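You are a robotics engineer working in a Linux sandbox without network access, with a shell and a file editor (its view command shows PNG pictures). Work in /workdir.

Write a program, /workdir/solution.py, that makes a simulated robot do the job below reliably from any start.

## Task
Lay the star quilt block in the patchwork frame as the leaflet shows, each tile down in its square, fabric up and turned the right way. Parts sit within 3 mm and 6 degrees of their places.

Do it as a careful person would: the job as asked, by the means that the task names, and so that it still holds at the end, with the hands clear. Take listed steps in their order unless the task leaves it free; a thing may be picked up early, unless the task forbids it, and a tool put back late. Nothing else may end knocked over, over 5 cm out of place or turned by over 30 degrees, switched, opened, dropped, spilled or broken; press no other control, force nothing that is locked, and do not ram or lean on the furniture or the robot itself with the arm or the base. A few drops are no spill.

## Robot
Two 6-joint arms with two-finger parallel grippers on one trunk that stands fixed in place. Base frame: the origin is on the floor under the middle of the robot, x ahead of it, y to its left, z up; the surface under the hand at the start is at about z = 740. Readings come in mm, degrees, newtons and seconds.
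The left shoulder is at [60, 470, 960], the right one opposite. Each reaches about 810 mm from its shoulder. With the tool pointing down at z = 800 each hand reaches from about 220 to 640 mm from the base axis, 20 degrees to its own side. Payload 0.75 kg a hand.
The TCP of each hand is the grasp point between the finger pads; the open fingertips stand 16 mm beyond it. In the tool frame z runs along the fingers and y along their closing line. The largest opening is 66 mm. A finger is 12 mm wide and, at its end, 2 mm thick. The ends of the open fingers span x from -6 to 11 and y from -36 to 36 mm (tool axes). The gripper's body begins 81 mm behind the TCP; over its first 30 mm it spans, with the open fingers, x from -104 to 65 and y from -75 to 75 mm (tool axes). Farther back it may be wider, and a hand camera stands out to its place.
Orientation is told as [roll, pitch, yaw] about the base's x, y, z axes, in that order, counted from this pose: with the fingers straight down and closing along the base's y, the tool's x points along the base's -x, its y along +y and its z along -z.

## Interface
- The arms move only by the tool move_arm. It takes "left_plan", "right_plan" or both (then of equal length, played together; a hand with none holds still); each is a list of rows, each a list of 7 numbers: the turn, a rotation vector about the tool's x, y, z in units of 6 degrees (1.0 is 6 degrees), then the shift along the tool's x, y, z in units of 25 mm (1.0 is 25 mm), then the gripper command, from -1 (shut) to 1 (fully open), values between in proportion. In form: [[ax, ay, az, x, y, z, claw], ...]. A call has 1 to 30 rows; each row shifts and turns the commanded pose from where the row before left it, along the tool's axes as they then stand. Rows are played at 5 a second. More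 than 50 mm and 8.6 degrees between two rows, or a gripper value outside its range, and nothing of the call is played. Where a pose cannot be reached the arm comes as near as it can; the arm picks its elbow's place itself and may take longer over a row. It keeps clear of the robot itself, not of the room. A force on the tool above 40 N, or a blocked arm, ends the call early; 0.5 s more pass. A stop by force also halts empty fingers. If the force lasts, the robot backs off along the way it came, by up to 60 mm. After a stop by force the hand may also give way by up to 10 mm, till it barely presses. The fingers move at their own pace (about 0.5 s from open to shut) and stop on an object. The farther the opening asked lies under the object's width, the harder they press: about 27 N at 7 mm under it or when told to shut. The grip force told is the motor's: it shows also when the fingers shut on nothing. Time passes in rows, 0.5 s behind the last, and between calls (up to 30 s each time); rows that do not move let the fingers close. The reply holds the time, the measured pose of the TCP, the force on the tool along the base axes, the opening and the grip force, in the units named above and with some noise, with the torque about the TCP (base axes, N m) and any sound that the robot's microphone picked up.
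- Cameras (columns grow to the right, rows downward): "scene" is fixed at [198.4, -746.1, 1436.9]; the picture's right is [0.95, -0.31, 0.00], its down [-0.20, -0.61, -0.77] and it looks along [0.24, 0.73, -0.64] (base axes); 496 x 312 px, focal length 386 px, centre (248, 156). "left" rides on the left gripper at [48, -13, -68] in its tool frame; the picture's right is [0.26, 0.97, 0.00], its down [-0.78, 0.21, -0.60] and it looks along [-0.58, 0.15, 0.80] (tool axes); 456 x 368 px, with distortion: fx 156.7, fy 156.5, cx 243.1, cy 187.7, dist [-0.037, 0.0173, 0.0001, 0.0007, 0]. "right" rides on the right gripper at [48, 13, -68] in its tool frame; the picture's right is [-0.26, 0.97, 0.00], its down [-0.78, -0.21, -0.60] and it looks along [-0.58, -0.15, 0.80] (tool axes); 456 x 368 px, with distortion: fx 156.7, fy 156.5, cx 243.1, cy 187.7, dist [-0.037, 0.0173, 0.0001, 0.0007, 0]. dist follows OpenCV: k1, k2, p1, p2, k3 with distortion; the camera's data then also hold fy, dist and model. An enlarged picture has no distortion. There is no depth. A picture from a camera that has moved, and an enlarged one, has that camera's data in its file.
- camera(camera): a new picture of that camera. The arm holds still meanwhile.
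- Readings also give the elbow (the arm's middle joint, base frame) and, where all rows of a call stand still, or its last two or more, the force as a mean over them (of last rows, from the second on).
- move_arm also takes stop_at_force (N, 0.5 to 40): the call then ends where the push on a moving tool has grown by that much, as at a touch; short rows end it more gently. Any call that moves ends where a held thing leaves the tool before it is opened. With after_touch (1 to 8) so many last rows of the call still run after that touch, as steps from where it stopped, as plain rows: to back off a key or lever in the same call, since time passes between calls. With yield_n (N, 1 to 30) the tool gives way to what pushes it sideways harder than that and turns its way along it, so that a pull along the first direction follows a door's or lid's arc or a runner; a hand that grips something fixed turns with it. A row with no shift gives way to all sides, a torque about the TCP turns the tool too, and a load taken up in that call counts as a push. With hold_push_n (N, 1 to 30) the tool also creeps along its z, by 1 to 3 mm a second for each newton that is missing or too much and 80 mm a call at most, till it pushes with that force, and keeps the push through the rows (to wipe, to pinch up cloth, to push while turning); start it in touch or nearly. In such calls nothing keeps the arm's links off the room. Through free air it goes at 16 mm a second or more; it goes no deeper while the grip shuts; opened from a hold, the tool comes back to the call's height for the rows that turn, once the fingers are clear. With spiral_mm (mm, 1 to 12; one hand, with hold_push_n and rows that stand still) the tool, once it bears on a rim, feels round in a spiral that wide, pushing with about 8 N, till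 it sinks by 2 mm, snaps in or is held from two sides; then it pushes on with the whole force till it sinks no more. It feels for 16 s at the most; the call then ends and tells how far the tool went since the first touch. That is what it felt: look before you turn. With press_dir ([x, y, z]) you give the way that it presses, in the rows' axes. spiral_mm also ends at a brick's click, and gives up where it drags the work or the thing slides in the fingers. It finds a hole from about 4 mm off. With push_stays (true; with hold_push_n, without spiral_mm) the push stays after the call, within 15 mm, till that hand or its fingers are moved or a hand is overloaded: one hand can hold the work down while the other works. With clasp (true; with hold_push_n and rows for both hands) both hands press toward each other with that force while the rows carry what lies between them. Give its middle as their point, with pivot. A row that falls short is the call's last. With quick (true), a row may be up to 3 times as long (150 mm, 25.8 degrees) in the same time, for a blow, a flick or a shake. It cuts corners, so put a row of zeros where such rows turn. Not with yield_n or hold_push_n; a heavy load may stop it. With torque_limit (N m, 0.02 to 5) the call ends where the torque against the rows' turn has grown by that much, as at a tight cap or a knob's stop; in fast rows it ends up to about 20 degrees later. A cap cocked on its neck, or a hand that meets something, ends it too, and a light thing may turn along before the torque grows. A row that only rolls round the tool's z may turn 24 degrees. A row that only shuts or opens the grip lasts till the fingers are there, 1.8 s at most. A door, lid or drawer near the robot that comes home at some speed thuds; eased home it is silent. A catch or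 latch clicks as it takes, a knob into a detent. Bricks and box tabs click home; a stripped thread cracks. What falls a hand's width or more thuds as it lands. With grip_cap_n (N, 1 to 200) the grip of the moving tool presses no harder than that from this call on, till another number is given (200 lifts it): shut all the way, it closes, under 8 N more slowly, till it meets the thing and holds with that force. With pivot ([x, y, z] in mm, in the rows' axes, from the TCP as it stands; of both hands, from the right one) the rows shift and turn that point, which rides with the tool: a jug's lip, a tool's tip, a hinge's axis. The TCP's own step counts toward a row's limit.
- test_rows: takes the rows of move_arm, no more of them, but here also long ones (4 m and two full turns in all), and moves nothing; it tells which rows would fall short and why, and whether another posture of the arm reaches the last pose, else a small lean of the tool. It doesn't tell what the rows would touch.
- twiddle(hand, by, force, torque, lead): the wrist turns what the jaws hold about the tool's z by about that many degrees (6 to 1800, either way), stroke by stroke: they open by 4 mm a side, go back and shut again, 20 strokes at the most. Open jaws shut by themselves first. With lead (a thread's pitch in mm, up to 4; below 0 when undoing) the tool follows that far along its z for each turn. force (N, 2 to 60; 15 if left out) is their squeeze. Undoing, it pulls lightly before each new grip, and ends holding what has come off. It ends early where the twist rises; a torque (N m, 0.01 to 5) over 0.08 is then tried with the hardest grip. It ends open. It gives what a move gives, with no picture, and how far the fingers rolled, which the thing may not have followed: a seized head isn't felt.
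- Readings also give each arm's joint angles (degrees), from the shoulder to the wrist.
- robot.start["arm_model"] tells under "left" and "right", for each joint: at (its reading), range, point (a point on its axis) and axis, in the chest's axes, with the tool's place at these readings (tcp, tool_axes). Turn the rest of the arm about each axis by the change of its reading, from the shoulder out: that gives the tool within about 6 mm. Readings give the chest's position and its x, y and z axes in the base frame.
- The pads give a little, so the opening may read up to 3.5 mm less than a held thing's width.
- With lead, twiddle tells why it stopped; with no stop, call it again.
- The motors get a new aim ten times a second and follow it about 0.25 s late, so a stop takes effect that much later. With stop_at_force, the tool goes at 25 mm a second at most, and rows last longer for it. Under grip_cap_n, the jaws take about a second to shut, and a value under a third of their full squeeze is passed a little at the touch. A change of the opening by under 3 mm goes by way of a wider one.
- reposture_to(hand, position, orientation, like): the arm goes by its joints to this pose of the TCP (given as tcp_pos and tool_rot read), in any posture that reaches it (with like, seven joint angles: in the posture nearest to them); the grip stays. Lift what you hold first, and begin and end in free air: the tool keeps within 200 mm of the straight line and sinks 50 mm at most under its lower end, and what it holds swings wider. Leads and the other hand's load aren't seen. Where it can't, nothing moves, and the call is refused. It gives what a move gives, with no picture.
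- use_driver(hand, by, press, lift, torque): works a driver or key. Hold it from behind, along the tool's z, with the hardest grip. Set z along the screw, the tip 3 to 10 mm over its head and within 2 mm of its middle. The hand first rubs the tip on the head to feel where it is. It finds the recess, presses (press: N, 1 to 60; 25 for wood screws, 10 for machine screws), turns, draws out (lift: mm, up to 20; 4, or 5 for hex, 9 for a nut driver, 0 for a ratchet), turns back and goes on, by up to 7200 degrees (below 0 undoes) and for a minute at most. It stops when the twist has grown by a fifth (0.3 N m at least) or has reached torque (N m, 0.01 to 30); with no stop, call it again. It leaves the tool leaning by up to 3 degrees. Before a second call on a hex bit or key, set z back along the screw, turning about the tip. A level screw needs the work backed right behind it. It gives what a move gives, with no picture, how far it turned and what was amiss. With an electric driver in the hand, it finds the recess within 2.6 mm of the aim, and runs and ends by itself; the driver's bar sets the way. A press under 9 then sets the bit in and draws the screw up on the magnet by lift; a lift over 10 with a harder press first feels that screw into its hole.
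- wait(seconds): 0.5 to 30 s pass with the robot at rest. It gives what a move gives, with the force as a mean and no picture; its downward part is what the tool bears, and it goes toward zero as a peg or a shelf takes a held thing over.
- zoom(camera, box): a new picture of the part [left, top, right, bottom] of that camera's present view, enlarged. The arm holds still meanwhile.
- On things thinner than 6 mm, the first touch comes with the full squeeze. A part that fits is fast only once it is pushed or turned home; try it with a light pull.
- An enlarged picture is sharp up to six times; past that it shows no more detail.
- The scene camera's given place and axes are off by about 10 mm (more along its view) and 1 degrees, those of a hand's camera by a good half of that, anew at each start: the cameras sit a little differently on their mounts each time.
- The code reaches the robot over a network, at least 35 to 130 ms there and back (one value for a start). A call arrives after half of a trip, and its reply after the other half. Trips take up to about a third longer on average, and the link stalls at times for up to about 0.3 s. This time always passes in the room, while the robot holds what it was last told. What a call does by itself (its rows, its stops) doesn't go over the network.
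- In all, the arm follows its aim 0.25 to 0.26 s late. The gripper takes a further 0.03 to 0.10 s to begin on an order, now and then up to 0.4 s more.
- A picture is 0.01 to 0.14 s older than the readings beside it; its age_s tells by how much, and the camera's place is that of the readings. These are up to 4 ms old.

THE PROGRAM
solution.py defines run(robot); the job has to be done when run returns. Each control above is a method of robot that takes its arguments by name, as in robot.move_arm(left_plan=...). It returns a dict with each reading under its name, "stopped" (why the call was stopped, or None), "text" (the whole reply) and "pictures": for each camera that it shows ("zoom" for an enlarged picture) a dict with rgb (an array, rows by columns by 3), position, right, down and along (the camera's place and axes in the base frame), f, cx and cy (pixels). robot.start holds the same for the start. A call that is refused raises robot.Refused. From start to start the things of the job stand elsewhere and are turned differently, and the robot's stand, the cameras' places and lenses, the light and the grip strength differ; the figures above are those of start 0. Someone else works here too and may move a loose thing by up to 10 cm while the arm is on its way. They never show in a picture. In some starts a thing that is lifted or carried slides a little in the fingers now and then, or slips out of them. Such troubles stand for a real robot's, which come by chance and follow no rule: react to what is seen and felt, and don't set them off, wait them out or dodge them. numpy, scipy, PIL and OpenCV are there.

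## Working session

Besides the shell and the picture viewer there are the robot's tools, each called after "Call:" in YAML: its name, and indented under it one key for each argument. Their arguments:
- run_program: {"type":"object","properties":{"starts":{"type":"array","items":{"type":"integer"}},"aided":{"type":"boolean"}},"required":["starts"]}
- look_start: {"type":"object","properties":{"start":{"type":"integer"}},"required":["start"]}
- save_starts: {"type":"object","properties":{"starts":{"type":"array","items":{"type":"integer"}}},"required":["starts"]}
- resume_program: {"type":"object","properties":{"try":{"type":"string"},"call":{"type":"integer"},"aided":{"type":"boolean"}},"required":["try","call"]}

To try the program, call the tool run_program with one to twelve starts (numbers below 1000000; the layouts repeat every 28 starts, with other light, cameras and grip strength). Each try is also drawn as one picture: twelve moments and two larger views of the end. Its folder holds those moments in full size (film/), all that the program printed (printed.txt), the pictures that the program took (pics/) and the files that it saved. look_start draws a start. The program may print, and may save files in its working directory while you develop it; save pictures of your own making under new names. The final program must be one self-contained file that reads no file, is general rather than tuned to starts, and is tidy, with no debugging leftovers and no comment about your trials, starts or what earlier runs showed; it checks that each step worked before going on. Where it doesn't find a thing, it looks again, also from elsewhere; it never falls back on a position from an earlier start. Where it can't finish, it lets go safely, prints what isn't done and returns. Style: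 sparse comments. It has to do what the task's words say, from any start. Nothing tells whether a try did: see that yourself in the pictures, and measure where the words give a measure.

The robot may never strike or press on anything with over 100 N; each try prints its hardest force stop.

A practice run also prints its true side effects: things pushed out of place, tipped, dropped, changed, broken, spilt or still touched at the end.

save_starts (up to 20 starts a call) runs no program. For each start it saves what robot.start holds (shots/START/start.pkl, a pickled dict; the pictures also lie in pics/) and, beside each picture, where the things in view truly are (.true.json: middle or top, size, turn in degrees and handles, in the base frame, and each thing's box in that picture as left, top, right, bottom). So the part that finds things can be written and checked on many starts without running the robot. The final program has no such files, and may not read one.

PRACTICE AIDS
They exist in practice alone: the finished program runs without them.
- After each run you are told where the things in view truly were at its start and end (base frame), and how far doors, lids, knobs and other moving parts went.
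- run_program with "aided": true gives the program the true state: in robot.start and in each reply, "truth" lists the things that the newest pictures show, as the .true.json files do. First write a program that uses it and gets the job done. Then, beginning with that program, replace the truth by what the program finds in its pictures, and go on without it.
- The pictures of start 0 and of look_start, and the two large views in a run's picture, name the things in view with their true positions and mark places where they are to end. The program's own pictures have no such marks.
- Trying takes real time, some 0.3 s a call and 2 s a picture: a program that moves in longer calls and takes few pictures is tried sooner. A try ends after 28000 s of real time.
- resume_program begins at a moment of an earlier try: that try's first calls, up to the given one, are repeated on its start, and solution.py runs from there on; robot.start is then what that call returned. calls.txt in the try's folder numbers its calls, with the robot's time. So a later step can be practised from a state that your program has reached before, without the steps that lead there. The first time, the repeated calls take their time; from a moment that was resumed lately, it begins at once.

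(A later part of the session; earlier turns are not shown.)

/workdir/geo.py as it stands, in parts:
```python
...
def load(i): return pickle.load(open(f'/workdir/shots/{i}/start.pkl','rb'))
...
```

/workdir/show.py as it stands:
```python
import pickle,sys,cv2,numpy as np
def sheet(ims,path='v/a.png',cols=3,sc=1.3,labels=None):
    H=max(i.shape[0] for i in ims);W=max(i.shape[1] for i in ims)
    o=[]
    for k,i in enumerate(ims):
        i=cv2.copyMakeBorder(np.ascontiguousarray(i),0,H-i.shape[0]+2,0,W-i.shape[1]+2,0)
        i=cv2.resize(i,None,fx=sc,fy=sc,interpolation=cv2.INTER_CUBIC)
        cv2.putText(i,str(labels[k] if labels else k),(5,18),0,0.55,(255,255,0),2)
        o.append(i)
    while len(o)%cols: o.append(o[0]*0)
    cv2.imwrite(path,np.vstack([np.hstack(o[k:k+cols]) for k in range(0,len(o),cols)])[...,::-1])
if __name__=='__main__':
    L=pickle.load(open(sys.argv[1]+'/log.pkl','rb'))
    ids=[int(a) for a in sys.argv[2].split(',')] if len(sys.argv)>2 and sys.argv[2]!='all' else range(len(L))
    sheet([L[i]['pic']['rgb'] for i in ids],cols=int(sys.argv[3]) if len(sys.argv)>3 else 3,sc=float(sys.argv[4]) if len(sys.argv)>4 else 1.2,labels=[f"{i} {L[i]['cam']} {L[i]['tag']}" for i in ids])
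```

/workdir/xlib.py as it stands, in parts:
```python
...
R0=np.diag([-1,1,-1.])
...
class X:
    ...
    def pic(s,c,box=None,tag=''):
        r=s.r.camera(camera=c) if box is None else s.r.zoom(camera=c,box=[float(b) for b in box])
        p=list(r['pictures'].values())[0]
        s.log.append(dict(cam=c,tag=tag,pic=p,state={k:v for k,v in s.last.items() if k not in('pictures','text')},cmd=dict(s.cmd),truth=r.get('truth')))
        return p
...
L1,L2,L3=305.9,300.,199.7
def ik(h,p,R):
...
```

Call:
run_program:
  starts: [0,1,7]
  aided: true

```text
start 0: the program ran to its end; ended at 186 s after 94 calls; force stops 0; side effects: none; picture: runs/007_start0/film.png
truly, at the start (base frame, mm): yellow and black patch tile middle [525.0, 160.0, 750.0], turned -180.0 degrees; red and white patch tile middle [357.0, -209.0, 750.0], turned -78.0 degrees; red and white patch tile middle [507.0, -382.0, 750.0], turned 89.0 degrees; green dotted patch tile middle [340.0, -327.0, 750.0], turned 24.0 degrees; yellow and black patch tile middle [445.0, 160.0, 750.0], turned -90.0 degrees; red and white patch tile middle [445.0, -220.0, 750.0], turned 93.0 degrees; red and white patch tile middle [525.0, 242.0, 750.0], turned -176.0 degrees; green dotted patch tile middle [445.0, 242.0, 750.0], turned 88.0 degrees; yellow and black patch tile middle [605.0, -220.0, 750.0], turned 0.0 degrees; red and white patch tile middle [365.0, 242.0, 750.0], turned 89.0 degrees; red and white patch tile middle [668.0, -311.0, 750.0], turned 14.0 degrees; green dotted patch tile middle [605.0, 160.0, 750.0], turned 92.0 degrees; yellow and black patch tile middle [525.0, -220.0, 750.0], turned 177.0 degrees; red and white patch tile middle [607.0, 284.0, 750.0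], turned -176.0 degrees; red and white patch tile middle [320.0, 164.0, 750.0], turned -141.0 degrees; green dotted patch tile middle [525.0, -302.0, 750.0], turned 3.0 degrees
truly, at the end (base frame, mm): yellow and black patch tile middle [525.0, 160.0, 750.0], turned -180.0 degrees; red and white patch tile middle [357.0, -209.0, 750.0], turned -78.0 degrees; red and white patch tile middle [507.0, -382.0, 750.0], turned 89.0 degrees; green dotted patch tile middle [340.0, -327.0, 750.0], turned 24.0 degrees; yellow and black patch tile middle [445.0, 160.0, 750.0], turned -90.0 degrees; red and white patch tile middle [445.0, -220.0, 750.0], turned 93.0 degrees; red and white patch tile middle [525.0, 242.0, 750.0], turned -176.0 degrees; yellow and black patch tile middle [605.0, -220.0, 750.0], turned 0.0 degrees; red and white patch tile middle [668.0, -311.0, 750.0], turned 14.0 degrees; green dotted patch tile middle [605.0, 160.0, 750.0], turned 92.0 degrees; yellow and black patch tile middle [525.0, -220.0, 750.0], turned 177.0 degrees; red and white patch tile middle [607.0, 284.0, 750.0], turned -176.0 degrees; green dotted patch tile middle [525.0, -302.0, 750.0], turned 3.0 degrees; patchwork frame middle [482.0, -30.0, 749.0], turned -90.0 degrees; green class mat middle [482.0, -30.0, 741.0], turned -90.0 degrees; red fabric middle [664.0, -573.0, 761.0], its own corners [[726.0, -625.0, 754.0], [672.0, -479.0, 743.0], [664.0, -615.0, 785.0], [642.0, -731.0, 741.0]], 20% lying open
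4.8  91.  832.4] err [ 1.1  0.4 -9. ] rot [0.7 0.4 0.3] F [6.2, -8.0, -2.7] w 65.8 0.0 q [53.7, 31.9, 0.0, 94.2, -25.6, 39.0, 72.7]
  ik [-53.7  30.5  94.9  25.5  38.7 -72.5]
left t 149.2 cmd [543.2  77.5 869.1] err [ 1.9 -2.6  4.4] rot [-0.3 -0.7  0.1] F [-2.8, 0.9, 0.2] w 65.8 0.1 q [35.3, 59.7, 0.0, 29.1, 12.5, 80.9, -95.3]
  ik [-35.1  59.3  30.8 -12.7  80.5  95.6]
left t 153.6 cmd [443.4  81.  880.6] err [ 0.7 -1.4 -8.3] rot [ 0.6  1.1 -0.4] F [8.4, -7.6, -2.8] w 65.8 0.1 q [42.2, 31.4, 0.0, 83.7, 12.7, 45.5, 1.3]
  ik [-42.3  29.9  85.  -12.4  44.4  -1.8]
left t 155.7 cmd [492.   49.1 838.6] err [-0.8  0.9  1.5] rot [-0.1  0.  -0.2] F [-8.9, 8.7, 0.4] w 65.8 0.1 q [44.3, 51.5, 0.0, 50.7, -0.3, 67.1, 31.7]
  ik [-44.4  52.   50.    0.5  67.3 -32. ]
left t 160.3 cmd [390.3   6.  843.3] err [ 1.5  1.  -8.6] rot [ 0.8  0.3 -0.2] F [8.0, -12.2, -0.5] w 65.8 0.0 q [55.4, 54.3, 0.0, 45.7, -3.0, 81.2, 159.1]
  ik [ -55.5   53.    46.6    2.8   80.9 -159.4]
left t 165.5 cmd [404.   92.  847.7] err [ 0.1  0.3 -8.3] rot [0.8 0.5 0.1] F [5.9, -8.5, -2.1] w 65.8 0.1 q [52.4, 32.1, 0.0, 88.4, -16.1, 48.6, 34.5]
  ik [-52.3  30.8  88.9  16.   48.3 -34.4]
left t 167.2 cmd [399.3   0.6 893.8] err [-2.4  4.6 -0.4] rot [ 0.5 -0.1 -0. ] F [-5.5, 7.7, 0.0] w 65.8 0.1 q [55.7, 33.7, 0.0, 75.5, -6.2, 48.9, 38.6]
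  ik [-55.7  34.4  74.2   5.8  49.1 -38.4]
left t 169.8 cmd [520.8  80.6 888.8] err [-1.4  0.3  0.2] rot [-0.2  0.3  0. ] F [-10.6, 9.4, -1.4] w 65.8 0.0 q [41.6, 50.2, 0.0, 43.7, -4.3, 76.3, -12.4]
  ik [-41.7  50.6  43.1   4.6  76.4  12.3]
left t 171.8 cmd [368.5 107.  880.5] err [ 2.  -1.9 -6.9] rot [ 0.6  0.5 -0.2] F [5.9, -7.5, -2.2] w 65.8 0.0 q [51.5, 30.8, 0.0, 81.7, -4.8, 68.6, 12.5]
  ik [-51.5  29.2  82.9   4.8  68.  -12.8]
left t 175.1 cmd [458.5 110.  843. ] err [-0.  -0.1  1.2] rot [ 0.   0.1 -0.3] F [-7.6, 6.1, 0.1] w 65.8 0.1 q [36.4, 38.9, 0.0, 75.0, 18.1, 59.9, -76.4]
  ik [-36.4  38.9  75.2 -18.2  59.5  76.2]
left t 177.9 cmd [399.7  64.5 880.9] err [ -0.7   1.8 -12. ] rot [ 1.1  0.7 -0.2] F [2.7, -4.6, -3.1] w 65.8 0.0 q [57.6, 38.2, 0.0, 71.9, -22.1, 68.9, -61.8]
  ik [-57.7  37.   71.7  22.1  69.   61.5]
left t 183.3 cmd [372.  -15.9 810.5] err [3.2 0.8 0.7] rot [-0.  -0.2  0. ] F [2.3, -4.4, -0.3] w 65.8 0.0 q [60.5, 46.4, 0.0, 67.4, -12.8, 53.8, 47.3]
  ik [-60.8  46.4  67.6  12.8  53.8 -47.7]
left t 186.1 cmd [400. 200. 950.] err [ 2.7 -2.4 -6.4] rot [ 0.2  0.2 -0.2] F [6.8, -4.6, -0.7] w 65.8 0.0 q [38.5, 18.2, 0.0, 87.8, 0.0, 74.3, 38.2]

start 1: the program ran to its end; ended at 182 s after 94 calls; force stops 0; side effects: none; picture: runs/007_start1/film.png
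truly, at the start (base frame, mm): yellow and black patch tile middle [575.0, 210.0, 750.0], turned -180.0 degrees; red and white patch tile middle [394.0, -184.0, 750.0], turned 106.0 degrees; red and white patch tile middle [446.0, -336.0, 750.0], turned -99.0 degrees; green dotted patch tile middle [415.0, -252.0, 750.0], turned 2.0 degrees; yellow and black patch tile middle [492.0, 230.0, 750.0], turned 25.0 degrees; red and white patch tile middle [497.0, -178.0, 750.0], turned -167.0 degrees; red and white patch tile middle [574.0, 305.0, 750.0], turned -113.0 degrees; green dotted patch tile middle [490.0, 322.0, 750.0], turned 28.0 degrees; yellow and black patch tile middle [655.0, -170.0, 750.0], turned 0.0 degrees; red and white patch tile middle [373.0, 305.0, 750.0], turned -96.0 degrees; red and white patch tile middle [684.0, -262.0, 750.0], turned 8.0 degrees; green dotted patch tile middle [655.0, 210.0, 750.0], turned 92.0 degrees; yellow and black patch tile middle [575.0, -170.0, 750.0], turned 177.0 degrees; red and white patch tile middle [655.0, 292.0, 750.0], turned 180.0 degrees; red and white patch tile middle [393.0, 225.0, 750.0], turned 127.0 degrees; green dotted patch tile middle [574.0, -267.0, 750.0], turned -41.0 degrees
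truly, at the end (base frame, mm): yellow and black patch tile middle [575.0, 210.0, 750.0], turned -180.0 degrees; red and white patch tile middle [394.0, -184.0, 750.0], turned 106.0 degrees; green dotted patch tile middle [415.0, -252.0, 750.0], turned 2.0 degrees; yellow and black patch tile middle [492.0, 230.0, 750.0], turned 25.0 degrees; red and white patch tile middle [497.0, -178.0, 750.0], turned -167.0 degrees; red and white patch tile middle [574.0, 305.0, 750.0], turned -113.0 degrees; green dotted patch tile middle [490.0, 322.0, 750.0], turned 28.0 degrees; yellow and black patch tile middle [655.0, -170.0, 750.0], turned 0.0 degrees; red and white patch tile middle [373.0, 305.0, 750.0], turned -96.0 degrees; red and white patch tile middle [684.0, -262.0, 750.0], turned 8.0 degrees; green dotted patch tile middle [655.0, 210.0, 750.0], turned 92.0 degrees; yellow and black patch tile middle [575.0, -170.0, 750.0], turned 177.0 degrees; red and white patch tile middle [655.0, 292.0, 750.0], turned 180.0 degrees; red and white patch tile middle [393.0, 225.0, 750.0], turned 127.0 degrees; patchwork frame middle [532.0, 20.0, 749.0], turned -90.0 degrees; green class mat middle [532.0, 20.0, 741.0], turned -90.0 degrees
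7.5 835.3] err [-1.3 -0.5 -6.7] rot [0.5 0.9 0. ] F [5.0, -5.5, -4.1] w 65.9 0.1 q [41.1, 25.3, 0.0, 104.1, 13.0, 32.0, -23.5]
  ik [-41.   24.2 104.6 -13.   31.5  23.7]
left t 141.8 cmd [525.6  34.7 827.6] err [-0.5 -1.   0.2] rot [ 0.   0.1 -0.1] F [2.3, -1.4, 0.2] w 65.9 0.0 q [45.5, 52.7, 0.0, 53.4, -9.4, 52.3, -129.9]
  ik [-45.4  52.6  53.7   9.5  52.  129.9]
left t 146.6 cmd [487.7 118.5 884.8] err [ -0.3  -0.  -12.8] rot [ 0.7  0.9 -0.4] F [11.2, -9.3, -0.9] w 65.9 0.0 q [42.6, 51.0, 0.0, 45.4, -8.9, 88.4, -24.8]
  ik [-42.6  49.4  46.    8.9  88.2  24.4]
left t 149.0 cmd [501.3 157.6 839.5] err [ -1.8  -0.  -10.7] rot [0.3 1.4 0.1] F [8.1, -5.2, -3.2] w 65.9 0.0 q [31.5, 40.5, 0.0, 74.4, 12.4, 58.3, -29.0]
  ik [-31.6  39.   75.  -11.9  57.7  28.8]
left t 151.7 cmd [420.6   3.4 836.5] err [-0.6 -1.9  1.6] rot [0.  0.  0.1] F [2.3, -3.9, 1.2] w 65.9 0.0 q [55.4, 57.0, 0.0, 40.3, -9.0, 80.4, -28.6]
  ik [-55.3  56.5  41.5   9.   79.5  28.7]
left t 154.9 cmd [542.8 157.4 878.8] err [ -0.8   0.7 -12.1] rot [ 0.4  1.2 -0.3] F [10.1, -5.7, -1.2] w 65.9 0.0 q [28.8, 42.0, 0.0, 64.5, 13.5, 62.4, -24.3]
  ik [-28.9  40.5  65.  -13.3  62.   23.9]
left t 159.0 cmd [468.9 103.8 846.3] err [-0.3 -0.  -4.9] rot [ 0.2  0.5 -0.1] F [3.6, -3.0, -1.3] w 65.9 0.1 q [43.9, 38.8, 0.0, 74.7, -6.6, 55.3, 90.2]
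  ik [-43.9  38.2  75.    7.   55.2 -90.6]
left t 163.8 cmd [411.1 142.9 841.3] err [-0.5 -0.1 -7.2] rot [0.5 0.7 0.1] F [5.2, -6.2, -2.7] w 65.9 0.2 q [44.7, 27.0, 0.0, 97.9, -6.2, 42.4, -15.8]
  ik [-44.8  25.9  98.4   6.4  42.1  15.7]
left t 167.1 cmd [421.6 -28.5 878.4] err [1.  0.6 2.1] rot [ 0.  -0.2 -0.1] F [-8.0, 9.7, -0.4] w 65.9 0.0 q [52.2, 52.8, 0.0, 40.8, 5.6, 74.5, 35.7]
  ik [-52.3  52.9  41.1  -5.7  74.1 -35.9]
left t 171.8 cmd [478.4  94.8 872. ] err [ -1.    0.5 -12.4] rot [ 0.5  1.  -0.4] F [13.8, -8.5, -1.5] w 65.9 0.1 q [34.8, 54.6, 0.0, 42.9, 20.2, 88.7, 100.2]
  ik [ -34.9   53.    43.5  -20.1   88.4 -100.7]
left t 174.4 cmd [449.6  33.6 820.8] err [ 0.9  0.3 -5.7] rot [0.4 0.8 0.3] F [7.0, -4.8, -0.9] w 65.9 0.0 q [40.9, 53.0, 0.0, 55.2, 23.7, 67.4, 68.1]
  ik [-41.   51.8  56.4 -23.6  66.6 -67.7]
left t 177.2 cmd [446.1 -41.9 817.9] err [-0.4 -0.4  2. ] rot [ 0.2  0.3 -0.2] F [-6.5, 7.6, 0.9] w 65.9 0.1 q [48.4, 56.0, 0.0, 49.1, 18.3, 55.8, 123.3]
  ik [ -48.4   55.8   49.9  -18.4   54.8 -123.2]
left t 182.4 cmd [400. 200. 950.] err [ 0.6 -2.3 -4.9] rot [0.2 0.8 0.3] F [6.8, -5.7, 0.4] w 65.9 0.1 q [38.5, 18.2, 0.0, 87.6, 0.3, 75.0, 38.7]

start 7: the program ran to its end; ended at 153 s after 94 calls; force stops 0; side effects: none; picture: runs/007_start7/film.png
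truly, at the start (base frame, mm): yellow and black patch tile middle [464.0, 297.0, 750.0], turned 28.0 degrees; red and white patch tile middle [280.0, -80.0, 750.0], turned -176.0 degrees; red and white patch tile middle [395.0, -160.0, 750.0], turned -126.0 degrees; green dotted patch tile middle [315.0, -152.0, 750.0], turned 2.0 degrees; yellow and black patch tile middle [395.0, 310.0, 750.0], turned -90.0 degrees; red and white patch tile middle [395.0, -70.0, 750.0], turned 93.0 degrees; red and white patch tile middle [518.0, 386.0, 750.0], turned -64.0 degrees; green dotted patch tile middle [427.0, 465.0, 750.0], turned 143.0 degrees; yellow and black patch tile middle [555.0, -70.0, 750.0], turned 0.0 degrees; red and white patch tile middle [306.0, 420.0, 750.0], turned 120.0 degrees; red and white patch tile middle [555.0, -152.0, 750.0], turned 178.0 degrees; green dotted patch tile middle [555.0, 310.0, 750.0], turned 92.0 degrees; yellow and black patch tile middle [475.0, -70.0, 750.0], turned 177.0 degrees; red and white patch tile middle [574.0, 466.0, 750.0], turned -49.0 degrees; red and white patch tile middle [314.0, 296.0, 750.0], turned 61.0 degrees; green dotted patch tile middle [475.0, -152.0, 750.0], turned 3.0 degrees
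truly, at the end (base frame, mm): yellow and black patch tile middle [464.0, 297.0, 750.0], turned 28.0 degrees; red and white patch tile middle [280.0, -80.0, 750.0], turned -176.0 degrees; red and white patch tile middle [395.0, -160.0, 750.0], turned -126.0 degrees; green dotted patch tile middle [315.0, -152.0, 750.0], turned 2.0 degrees; yellow and black patch tile middle [395.0, 310.0, 750.0], turned -90.0 degrees; red and white patch tile middle [395.0, -70.0, 750.0], turned 93.0 degrees; red and white patch tile middle [518.0, 386.0, 750.0], turned -64.0 degrees; green dotted patch tile middle [427.0, 465.0, 750.0], turned 143.0 degrees; red and white patch tile middle [306.0, 420.0, 750.0], turned 120.0 degrees; green dotted patch tile middle [555.0, 310.0, 750.0], turned 92.0 degrees; yellow and black patch tile middle [475.0, -70.0, 750.0], turned 177.0 degrees; red and white patch tile middle [574.0, 466.0, 750.0], turned -49.0 degrees; red and white patch tile middle [314.0, 296.0, 750.0], turned 61.0 degrees; green dotted patch tile middle [475.0, -152.0, 750.0], turned 3.0 degrees; patchwork frame middle [432.0, 120.0, 749.0], turned -90.0 degrees; green class mat middle [432.0, 120.0, 741.0], turned -90.0 degrees
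 [ 1.2  2.4 -2.6] rot [0.5 0.3 0.4] F [5.0, -4.3, -3.8] w 66.1 0.0 q [39.2, 25.3, 0.0, 106.5, -7.0, 65.5, -42.2]
  ik [-39.5  24.7 106.7   6.8  65.2  42.4]
left t 113.4 cmd [341.4 195.4 810.9] err [-0.3  1.5 -3.9] rot [ 0.5  0.4 -0.6] F [6.8, -4.2, -3.6] w 66.1 0.0 q [29.9, 27.0, 0.0, 109.9, 36.7, 54.0, 55.4]
  ik [-30.   26.2 110.3 -37.2  53.5 -55.6]
left t 116.5 cmd [463.2  64.2 818.2] err [-1.5  1.9  2.8] rot [ 0.4 -0.  -0. ] F [-6.9, 6.3, 2.0] w 66.1 0.2 q [42.9, 39.7, 0.0, 79.5, 10.2, 40.6, 152.9]
  ik [ -42.8   40.3   79.1  -10.7   40.2 -152.5]
left t 122.5 cmd [331.9  14.5 865.2] err [  0.4   3.3 -10.8] rot [1.4 0.4 0.3] F [3.9, -10.9, -1.4] w 66.1 0.0 q [67.5, 40.6, 0.0, 71.1, -24.8, 69.3, 67.1]
  ik [-67.6  39.3  71.2  24.7  69.  -67.1]
left t 125.9 cmd [454.5 116.6 815.1] err [2.8 3.1 1.6] rot [0.5 0.1 0. ] F [-4.6, 5.4, 0.4] w 66.1 0.0 q [45.5, 48.6, 0.0, 61.3, -11.2, 75.8, 110.9]
  ik [ -45.8   48.4   61.8   10.9   75.  -111.3]
left t 128.9 cmd [416.1 178.3 821. ] err [ 0.1 -0.4 -5.2] rot [ 1.   0.6 -0.4] F [6.2, -4.5, -2.6] w 66.1 0.1 q [36.9, 26.0, 0.0, 104.4, 9.5, 36.2, 130.2]
  ik [ -36.7   24.9  105.3  -10.4   35.5 -129.7]
left t 133.7 cmd [410.  213.  894.2] err [ 0.7 -0.4 -4.2] rot [0.6 0.5 0.2] F [6.8, -5.1, -2.2] w 66.1 0.1 q [38.7, 16.2, 0.0, 102.8, -6.8, 52.2, 35.1]
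  ik [-38.7  15.3 103.3   6.6  51.7 -34.9]
left t 137.3 cmd [439.1 119.7 838.9] err [0.3 2.  0.2] rot [ 0.3  0.1 -0.3] F [-6.7, 7.9, 1.2] w 66.1 0.0 q [51.6, 42.1, 0.0, 71.8, -25.3, 71.4, 126.9]
  ik [ -51.8   42.3   71.4   25.3   71.5 -127.4]
left t 139.6 cmd [356.6 163.  861.1] err [-0.3 -2.1 -5.8] rot [ 1.2  0.4 -0.1] F [4.6, -5.9, -2.4] w 66.1 0.0 q [43.8, 21.3, 0.0, 101.8, 6.4, 53.6, 113.1]
  ik [ -43.3   20.   102.8   -7.1   52.9 -112.3]
left t 141.6 cmd [374.2 -12.9 861.4] err [-0.7 -2.6  1.2] rot [0.5 0.1 0.2] F [-7.2, 11.0, -0.1] w 66.1 0.1 q [56.5, 49.8, 0.0, 49.1, 1.9, 77.1, 114.2]
  ik [ -56.2   48.9   51.1   -2.1   75.6 -113.6]
left t 144.4 cmd [438.1 -14.5 822.1] err [ 3.1 -1.6  4. ] rot [ 0.5 -0.7 -0.3] F [2.2, -1.7, 3.2] w 66.1 0.0 q [42.3, 54.7, 0.0, 53.4, 35.6, 62.0, 113.4]
  ik [ -42.2   54.4   55.2  -36.9   61.  -112.6]
left t 149.2 cmd [358.4 174.  837.2] err [ 2.3  3.8 -7.7] rot [0.9 0.6 0.2] F [6.1, -4.7, -4.3] w 66.1 0.0 q [39.9, 45.9, 0.0, 70.1, 9.1, 97.2, 2.5]
  ik [-40.3  44.6  70.7  -9.5  96.9  -2.4]
left t 153.0 cmd [400. 200. 950.] err [ 1.4  0.1 -5.3] rot [0.5 0.9 0.1] F [6.9, -5.0, 1.0] w 66.1 0.0 q [38.3, 18.2, 0.0, 87.7, 0.2, 75.2, 38.2]
```

```bash
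cd /workdir; cat > vis0.py <<'E'
import numpy as np, cv2
def rot(v): return cv2.Rodrigues(np.asarray(v,float))[0]
def rotvec(R): return cv2.Rodrigues(R)[0].ravel()
def pose(R=np.eye(3),p=(0,0,0)):
    T=np.eye(4);T[:3,:3]=R;T[:3,3]=p;return T
def inv(T): return pose(T[:3,:3].T,-T[:3,:3].T@T[:3,3])
def app(T,P): return np.asarray(P,float)@T[:3,:3].T+T[:3,3]
def twist(d): return pose(rot(d[:3]),d[3:])
class View:
    def __init__(s,pic):
        s.img=pic['rgb'].astype(np.float32)
        s.f=np.array([pic['f'],pic.get('fy',pic['f'])]);s.c=np.array([pic['cx'],pic['cy']])-0.5
        s.dist=pic.get('dist',np.zeros(5))
        U,_,V=np.linalg.svd(np.array([pic['right'],pic['down'],pic['along']]).T)
        s.read=pose(U@V,pic['position'])
    def px(s,Q):
        z=np.maximum(Q[...,2],1e-3);x=np.clip(Q[...,0]/z,-5,5);y=np.clip(Q[...,1]/z,-5,5)
        k1,k2,p1,p2,k3=s.dist;r2=x*x+y*y;d=1+k1*r2+k2*r2*r2+k3*r2**3
        return np.stack([x*d+2*p1*x*y+p2*(r2+2*x*x),y*d+p1*(r2+2*y*y)+2*p2*x*y],-1)*s.f+s.c
    def inside(s,uv,m=2):
        H,W=s.img.shape[:2]
        return (uv[...,0]>m)&(uv[...,1]>m)&(uv[...,0]<W-1-m)&(uv[...,1]<H-1-m)
    def at(s,uv,img=None):
        uv=uv.astype(np.float32)
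        return cv2.remap(s.img if img is None else img,uv[...,0],uv[...,1],cv2.INTER_LINEAR,borderMode=cv2.BORDER_REPLICATE)
def frame_edges(eye,pitch=62.,half=25.,ch=1.5,outer=130.,n=5):
    P=[];D=[];N=[]
    t=np.linspace(-19,19,n)
    for ax in (0,1):
        e=np.eye(3)[ax];d=np.eye(3)[1-ax]
        for i in range(4):
            for sg in (-1,1):
                for j in range(4):
                    for u in t:
                        P.append(e*((i-1.5)*pitch+sg*half)+d*((j-1.5)*pitch+u));D.append(d);N.append(-sg*e)
        for sg in (-1,1):
            for j in range(4):
                for u in t: P.append(e*sg*outer+d*((j-1.5)*pitch+u));D.append(d);N.append(sg*e)
    P,D,N=map(np.array,(P,D,N))
    P[:,2]=-ch
    facing=((eye-P)*(N+[0,0,1])).sum(1)>0
    P=np.where(facing[:,None],P,P-ch*N+[0,0,ch])
    return P,D,N
def measure(v,T,P,D,N,reach,img):
    uv=v.px(app(T,P));t=v.px(app(T,P+D*.5))-uv;o=(v.px(app(T,P+N*.5))-uv)*2
    n=np.stack([t[:,1],-t[:,0]],1);n/=np.linalg.norm(n,axis=1,keepdims=True)+1e-9
    sc=(n*o).sum(1);n*=np.sign(sc)[:,None];sc=np.abs(sc)
    R=np.clip(reach*sc,2.5,40);k=np.linspace(-1,1,41)
    S=uv[:,None]+(R[:,None]*k)[...,None]*n[:,None]
    w=np.maximum(R/20,.7)[:,None,None]*n[:,None]
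    a=v.at(S-w,img);b=v.at(S+w,img)
    g=np.log((a+8)/(b+8))*(a>60)
    g=(a-b)
    j=np.argmax(g[:,1:-1]*(1-.3*k[1:-1]**2),1)+1;i=np.arange(len(P))
    l,c,r=g[i,j-1],g[i,j],g[i,j+1]
    off=(k[j]+np.clip((l-r)/(2*(l-2*c+r)-1e-6),-1,1)/20)*R
    dark=v.at(uv[:,None]+(off[:,None]+np.array([0,1.])*np.maximum(3,7*sc)[:,None])[...,None]*n[:,None],v.img.max(2))[:,1]
    ok=v.inside(uv+off[:,None]*n,4)&(c>10)&(sc>.15)&(j>1)&(j<39)&(dark>55)
    return uv+off[:,None]*n,n,ok,R
def fit_frame(v,T,reaches=(14,14,8,5,3,2,2),**kw):
    img=cv2.GaussianBlur(v.img[...,2],(0,0),.7)
    for reach in reaches:
        P,D,N=frame_edges(inv(T)[:3,3],**kw)
        m,n,ok,R=measure(v,T,P,D,N,reach,img)
        P,m,n,R=P[ok],m[ok],n[ok],R[ok]
        for it in range(4):
            r=((v.px(app(T,P))-m)*n).sum(1)
            J=np.stack([(((v.px(app(T@twist(e*h),P))-m)*n).sum(1)-r)/h for e,h in zip(np.eye(6),[1e-4]*3+[1e-2]*3)],1)
            w=1/(1+(r/(R*.2))**2)**2
            H=J.T@(J*w[:,None])+np.diag([100]*3+[.01]*3)
            T=T@twist(-np.linalg.solve(H,J.T@(w*r)))
    return T,(np.abs(r)<.6).sum(),ok.sum(),np.median(np.abs(r)),(P,m,n,r)
def coarse(v,T):
    img=cv2.GaussianBlur(v.img[...,2],(0,0),.7)
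    g=np.arange(-200,201,3.);X,Y=np.meshgrid(g,g,indexing='ij');G=np.stack([X,Y,0*X],-1)
    t=np.arange(-141,142,3.);rail=(np.abs((t+31)%62-31)<6)&(np.abs(t)<130);ins=np.abs(t)<130
    tem=((rail[:,None]&ins[None])|(rail[None]&ins[:,None])).astype(np.float32);tem=cv2.GaussianBlur(tem,(0,0),1.2)
    best=(-1,)
    eye=inv(T)[:3,3]
    for a in (-6,-3,0,3,6):
      for b in (-6,-3,0,3,6):
        for c in (-4,0,4):
            T2=T@pose(p=eye)@pose(rot(np.radians([a,b,c])))@pose(p=-eye)
            o=v.at(v.px(app(T2,G)),img)
            _,sc,_,(j,i)=cv2.minMaxLoc(cv2.matchTemplate(o,tem,cv2.TM_CCOEFF_NORMED))
            if sc>best[0]: best=(sc,T2@pose(p=(g[i]+141,g[j]+141,0)))
    return best
E
cat > a1.py <<'E'
from vis0 import *
import pickle,time
from show import sheet
np.set_printoptions(precision=1,suppress=True,linewidth=200)
out={}
for st in (0,1,7):
    L=pickle.load(open(f'runs/007_start{st}/log.pkl','rb'));ims=[];res=[]
    for k,e in enumerate(L):
        v=View(e['pic']);F=pose(p=(e['C'][0]-3,e['C'][1],755))
        sc,T=coarse(v,inv(v.read)@F)
        T,ni,no,md,(P,m,n,r)=fit_frame(v,T)
        cam=F@inv(T)
        res.append((e['cam'],e['state'],v.read,cam,ni,e['cmd']))
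        if k%6==0: print(st,k,e['cam'],'%.2f'%sc,ni,no,'%.2f'%md,cam[:3,3]-v.read[:3,3],np.degrees(rotvec(cam[:3,:3]@v.read[:3,:3].T)))
        im=e['pic']['rgb'].copy()
        for u,rr in zip(v.px(app(T,P)),r): cv2.circle(im,tuple(int(a) for a in u*16),8,(255,0,0) if abs(rr)>.6 else (0,0,255),-1,cv2.LINE_AA,4)
        ims.append(im)
    print([r[4] for r in res])
    out[st]=res
    if st==1: sheet(ims[:8],cols=4,sc=1)
pickle.dump(out,open('cal.pkl','wb'))
E
time python3 a1.py
```

```text
0 0 right 0.45 239 263 0.24 [51.3 -0.9  9.3] [ 1.3 -0.5  2.5]
0 6 right 0.41 282 324 0.18 [-2.3 -1.2  7.5] [ 0.7 -0.6  2.6]
0 12 right 0.49 310 321 0.13 [-7.2  3.1 12. ] [ 0.2 -1.5  2.5]
0 18 right 0.29 163 189 0.25 [53.5 63.1  9.8] [ 1.9 -0.4  2.3]
0 24 left 0.31 210 252 0.25 [ -4.1  -4.7 -14.2] [-0.8 -4.  -0.4]
0 30 left 0.42 243 294 0.28 [-63.9  -5.7 -11.5] [-1.8 -3.5 -1.5]
0 36 left 0.37 157 170 0.16 [46.7 -3.3 -4.1] [-1.8 -3.  -1. ]
0 42 left 0.52 298 333 0.19 [ -9.3 -18.4  -7. ] [-2.2 -2.7 -2.4]
[np.int64(239), np.int64(273), np.int64(291), np.int64(283), np.int64(255), np.int64(315), np.int64(282), np.int64(258), np.int64(228), np.int64(278), np.int64(251), np.int64(297), np.int64(310), np.int64(295), np.int64(204), np.int64(262), np.int64(254), np.int64(216), np.int64(163), np.int64(298), np.int64(270), np.int64(317), np.int64(295), np.int64(282), np.int64(210), np.int64(170), np.int64(251), np.int64(221), np.int64(228), np.int64(173), np.int64(243), np.int64(211), np.int64(212), np.int64(318), np.int64(319), np.int64(190), np.int64(157), np.int64(266), np.int64(304), np.int64(220), np.int64(286), np.int64(321), np.int64(298), np.int64(264)]
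1 0 right 0.38 267 284 0.16 [-13.8  17.4  11.9] [-2.7 -6.   1.4]
1 6 right 0.39 279 280 0.14 [-6.1  7.4 10.1] [-5.1 -3.7  1.1]
1 12 right 0.32 145 152 0.16 [60.3  8.7  5. ] [-4.2 -4.2  1.3]
1 18 right 0.23 98 103 0.18 [60.2  8.3  5.3] [-5.3 -2.8  0.8]
1 24 left 0.38 237 272 0.18 [-5.5  2.1 -0.6] [ 1.3  0.2 -0.6]
1 30 left 0.60 262 302 0.27 [-1.9 -4.1  0.9] [ 0.6  0.3 -0.9]
1 36 left 0.46 237 287 0.21 [-2.8  4.8  0.6] [ 1.3 -0.5 -0.5]
1 42 left 0.45 212 253 0.21 [57.9 -3.2  0.4] [ 0.7  0.4 -1.1]
[np.int64(267), np.int64(302), np.int64(334), np.int64(185), np.int64(282), np.int64(256), np.int64(279), np.int64(299), np.int64(295), np.int64(323), np.int64(216), np.int64(227), np.int64(145), np.int64(276), np.int64(184), np.int64(170), np.int64(197), np.int64(142), np.int64(98), np.int64(280), np.int64(299), np.int64(258), np.int64(195), np.int64(293), np.int64(237), np.int64(169), np.int64(291), np.int64(284), np.int64(258), np.int64(155), np.int64(262), np.int64(257), np.int64(166), np.int64(270), np.int64(286), np.int64(185), np.int64(237), np.int64(287), np.int64(200), np.int64(276), np.int64(274), np.int64(154), np.int64(212), np.int64(236)]
7 0 right 0.36 177 189 0.12 [66.8 -3.4 -3.6] [-2.3  0.9  0.7]
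7 6 right 0.41 260 293 0.18 [ 4.5 -6.6 -6.1] [-2.4  0.5  1.3]
7 12 right 0.25 172 201 0.22 [ 6.3 54.3 -4.9] [-2.8  0.2  0.7]
7 18 right 0.58 324 336 0.15 [ 6.5 -3.8 -3. ] [-2.5  0.6  0.8]
7 24 left 0.31 212 227 0.23 [ 7.7  6.2 13.6] [-0.2  2.5  5.9]
7 30 left 0.38 260 295 0.22 [ 6.5  3.8 11.7] [-0.4  2.4  5.9]
7 36 left 0.33 223 231 0.17 [ 3.5  6.7 10.4] [-1.5  1.8  5.9]
7 42 left 0.31 218 239 0.24 [ 8.6 11.5 11. ] [-0.6  4.5  4.4]
[np.int64(177), np.int64(349), np.int64(299), np.int64(332), np.int64(328), np.int64(316), np.int64(260), np.int64(186), np.int64(298), np.int64(256), np.int64(169), np.int64(244), np.int64(172), np.int64(316), np.int64(207), np.int64(331), np.int64(282), np.int64(307), np.int64(324), np.int64(301), np.int64(270), np.int64(138), np.int64(146), np.int64(315), np.int64(212), np.int64(179), np.int64(262), np.int64(275), np.int64(225), np.int64(206), np.int64(260), np.int64(223), np.int64(308), np.int64(151), np.int64(263), np.int64(303), np.int64(223), np.int64(200), np.int64(235), np.int64(170), np.int64(188), np.int64(310), np.int64(218), np.int64(244)]
real	0m33.781s
user	0m33.650s
sys	0m0.145s
```

View /workdir/v/a.png

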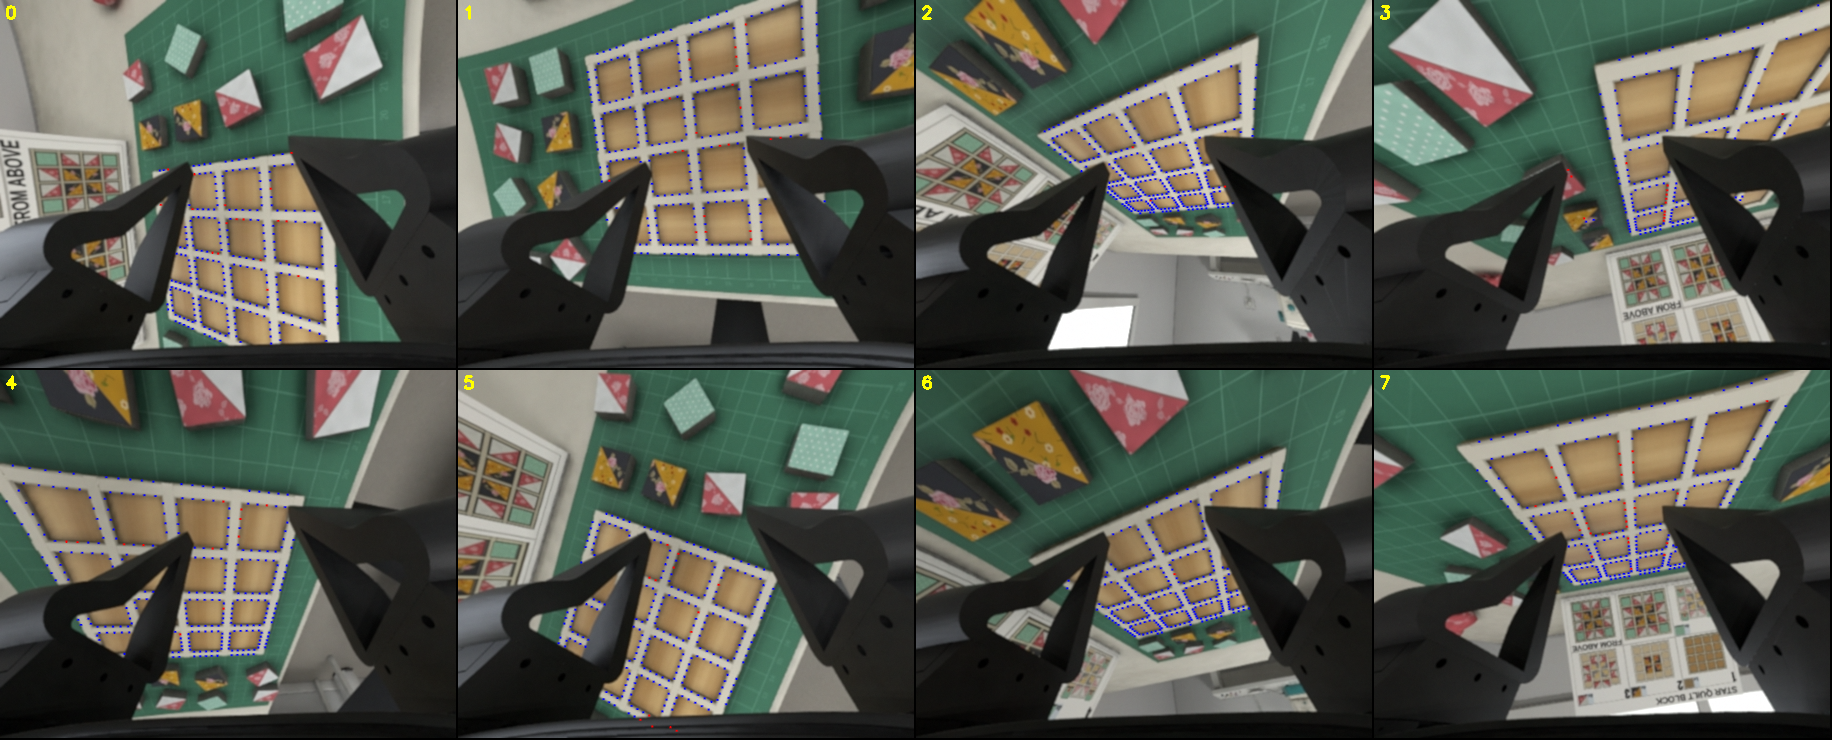

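```bash
cd /workdir; cat > a2.py <<'E'
from vis0 import *
import pickle,time
np.set_printoptions(precision=1,suppress=True,linewidth=200)
old=pickle.load(open('cal.pkl','rb'));out={}
for st in (0,1,7):
    L=pickle.load(open(f'runs/007_start{st}/log.pkl','rb'));res=[]
    for e,o in zip(L,old[st]):
        v=View(e['pic']);F=pose(p=(e['C'][0]-3,e['C'][1],755));cam=o[3].copy()
        cam[:2,3]-=np.round((cam[:2,3]-v.read[:2,3])/62)*62
        T,ni,no,md,_=fit_frame(v,inv(cam)@F,(5,3,2,2))
        res.append((e['cam'],e['state'],v.read,F@inv(T),ni,e['cmd']))
    out[st]=res
pickle.dump(out,open('cal2.pkl','wb'))
E
python3 a2.py; cat > a3.py <<'E'
from vis0 import *
from xlib import ik,Ro,R0,L1,L2,L3
import pickle
np.set_printoptions(precision=2,suppress=True,linewidth=200)
D=pickle.load(open('cal2.pkl','rb'))
def chain(h,p,R):
    q=np.radians(ik(h,p,R));S=np.array([60,470 if h=='left' else -470,960.])
    A=rot([0,0,q[0]]);a1=np.radians(78.78)-q[1];a2=a1-(q[2]-np.radians(11.2))
    E=S+A@[L1*np.cos(a1),0,L1*np.sin(a1)];W=p-L3*R[:,2];f=(W-E)/L2
    ax=[np.array([0,0,1.]),A[:,1],A[:,1],f,rot(f*q[3])@A[:,1],R[:,2]]
    return q,ax,[S,S,E,E,W,W]
for st in D:
  for h in ('right','left'):
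    rows=[];ys=[];ex=[]
    for cam,s,read,true,ni,cmd in D[st]:
        if cam!=h: continue
        p=np.array(s[h+'_tcp_pos']);R=Ro.from_euler('xyz',s[h+'_tool_rot'],degrees=True).as_matrix()@R0
        q,ax,pt=chain(h,p,R);c=read[:3,3]
        J=np.array([np.r_[a,np.cross(a,c-b)*np.pi/180] for a,b in zip(ax,pt)]).T
        M=np.zeros((6,6));M[:3,:3]=R;M[3:,3:]=R
        masses=[(pt[1]/2+pt[2]/2,.8),(pt[2]/2+pt[4]/2,.7),(pt[4]+R[:,2]*80,.9)]
        tau=[sum(m*np.cross(P-pt[j],[0,0,-1])@ax[j] for P,m in masses[{0:0,1:0,2:1,3:2,4:2,5:2}[j]:])/300 for j in range(6)]
        qc=np.radians(ik(h,*cmd[h]))
        F=np.array(s[h+'_contact_force'])
        Jf=np.array([np.cross(a,p-b)@F/1000+a@s[h+'_torque'] for a,b in zip(ax,pt)])
        rows.append(np.hstack([J,M,np.eye(6)[:,2:]]));ex.append([J*tau,J*np.degrees(qc-q),J*np.tanh(np.degrees(qc-q)/.2),J*Jf,J*np.sin(q),J*np.cos(q)])
        ys.append(np.r_[np.degrees(rotvec(true[:3,:3]@read[:3,:3].T)),true[:3,3]-c])
    y=np.array(ys);w=np.tile([1/.15]*3+[1/.5]*3,len(y))
    print(st,h,'raw sd',y.std(0))
    for name,sel in (('off',[]),('grav',[0]),('grav+err',[0,1]),('grav+sgn',[0,2]),('sincos',[4,5]),('all',[0,2,4,5])):
        A=np.vstack([np.hstack([r]+[e[k] for k in sel]) for r,e in zip(rows,ex)])
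        sd=np.r_[[2]*6,[.6]*3,[5]*3,.1,.5,.5,.5,[2]*6*len(sel)]
        x=np.linalg.solve(A.T@(A*w[:,None]**2)+np.diag(1/sd**2),A.T@(y.ravel()*w**2))
        print('   ',name,(y.ravel()-A@x).reshape(-1,6).std(0),*( (x[:6],x[6:12],x[16:]) if name in('grav+sgn',) else ()))
E
python3 a3.py
```

```text
0 right raw sd [0.6  0.63 0.37 2.76 4.14 1.28]
    off [0.07 0.08 0.04 0.54 0.97 0.5 ]
    grav [0.09 0.07 0.04 0.45 0.94 0.42]
    grav+err [0.1  0.07 0.04 0.43 0.93 0.42]
    grav+sgn [0.1  0.07 0.04 0.43 0.93 0.41] [ 0.13 -0.82  1.18  0.36 -1.55 -2.48] [ 0.11  0.45 -0.16  3.07 -2.41 -7.03] [ 0.    0.15 -0.8   2.17 -0.02  0.    0.05 -0.01 -0.03  0.03 -0.05 -0.01]
    sincos [0.11 0.07 0.12 0.46 0.66 0.42]
    all [0.11 0.08 0.12 0.46 0.64 0.35]
0 left raw sd [0.62 0.42 0.69 5.88 4.91 2.95]
    off [0.09 0.09 0.11 0.73 1.38 0.61]
    grav [0.13 0.07 0.08 0.67 1.34 0.53]
    grav+err [0.14 0.1  0.09 0.67 1.24 0.42]
    grav+sgn [0.14 0.09 0.08 0.66 1.28 0.45] [-1.3  -0.93  0.78  1.72 -3.28 -0.44] [-0.06 -0.23 -0.   -7.56  2.41  7.21] [ 0.    0.23 -0.45  2.78  0.04  0.    0.08  0.03  0.08  0.14  0.07  0.05]
    sincos [0.11 0.09 0.16 0.7  0.99 0.54]
    all [0.12 0.1  0.16 0.7  0.98 0.46]
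1 right raw sd [0.95 0.91 0.93 4.12 3.15 3.76]
    off [0.1  0.11 0.06 0.62 0.61 0.45]
    grav [0.11 0.07 0.07 0.51 0.55 0.4 ]
    grav+err [0.11 0.08 0.07 0.5  0.51 0.38]
    grav+sgn [0.11 0.08 0.07 0.5  0.52 0.39] [ 2.16 -0.15  1.19 -5.73 -0.37  1.79] [  0.58   0.2    0.13  -3.25   3.84 -10.07] [ 0.    0.07 -1.07  2.46  0.41 -0.    0.   -0.01 -0.01  0.07  0.01  0.  ]
    sincos [0.11 0.09 0.09 0.26 0.26 0.34]
    all [0.09 0.08 0.09 0.26 0.25 0.32]
1 left raw sd [0.37 0.31 0.19 2.76 4.07 1.48]
    off [0.05 0.07 0.03 0.48 0.69 0.38]
    grav [0.06 0.08 0.04 0.41 0.62 0.39]
    grav+err [0.07 0.08 0.05 0.4  0.59 0.36]
    grav+sgn [0.08 0.08 0.05 0.37 0.55 0.37] [-0.16 -0.05  0.91  0.58  0.45  0.29] [-0.32  0.34  0.07  5.04 -1.92 -0.6 ] [ 0.    0.06 -0.97  0.15 -0.22 -0.   -0.02  0.08  0.36  0.09  0.05  0.  ]
    sincos [0.06 0.08 0.06 0.29 0.28 0.17]
    all [0.06 0.07 0.05 0.28 0.28 0.14]
7 right raw sd [0.36 0.24 0.51 2.87 1.97 2.64]
    off [0.1  0.12 0.07 0.6  0.59 1.04]
    grav [0.09 0.09 0.08 0.62 0.57 1.  ]
    grav+err [0.08 0.08 0.08 0.52 0.45 0.64]
    grav+sgn [0.09 0.08 0.08 0.57 0.52 0.89] [-0.32 -0.52 -0.34 -0.59  2.56 -1.2 ] [ 0.01 -0.16 -0.1  -1.28 -1.51  4.28] [ 0.    0.34 -0.26  0.62  1.59  0.    0.01 -0.04  0.07  0.02 -0.02 -0.01]
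    sincos [0.08 0.08 0.08 0.4  0.42 0.59]
    all [0.08 0.07 0.08 0.35 0.39 0.52]
7 left raw sd [0.7  0.82 0.64 2.67 2.73 1.68]
    off [0.13 0.08 0.05 0.65 1.07 0.46]
    grav [0.13 0.07 0.06 0.67 0.91 0.39]
    grav+err [0.13 0.08 0.06 0.66 0.87 0.37]
    grav+sgn [0.12 0.08 0.06 0.66 0.87 0.38] [ 1.25 -0.32  0.64 -2.99  1.21 -3.21] [-0.03 -0.32 -0.38 -0.51  4.96 -8.19] [ 0.    0.18 -0.95  1.31  1.05 -0.   -0.04  0.03  0.06  0.17  0.05 -0.01]
    sincos [0.11 0.07 0.12 0.37 0.49 0.33]
    all [0.11 0.07 0.12 0.36 0.46 0.31]
```

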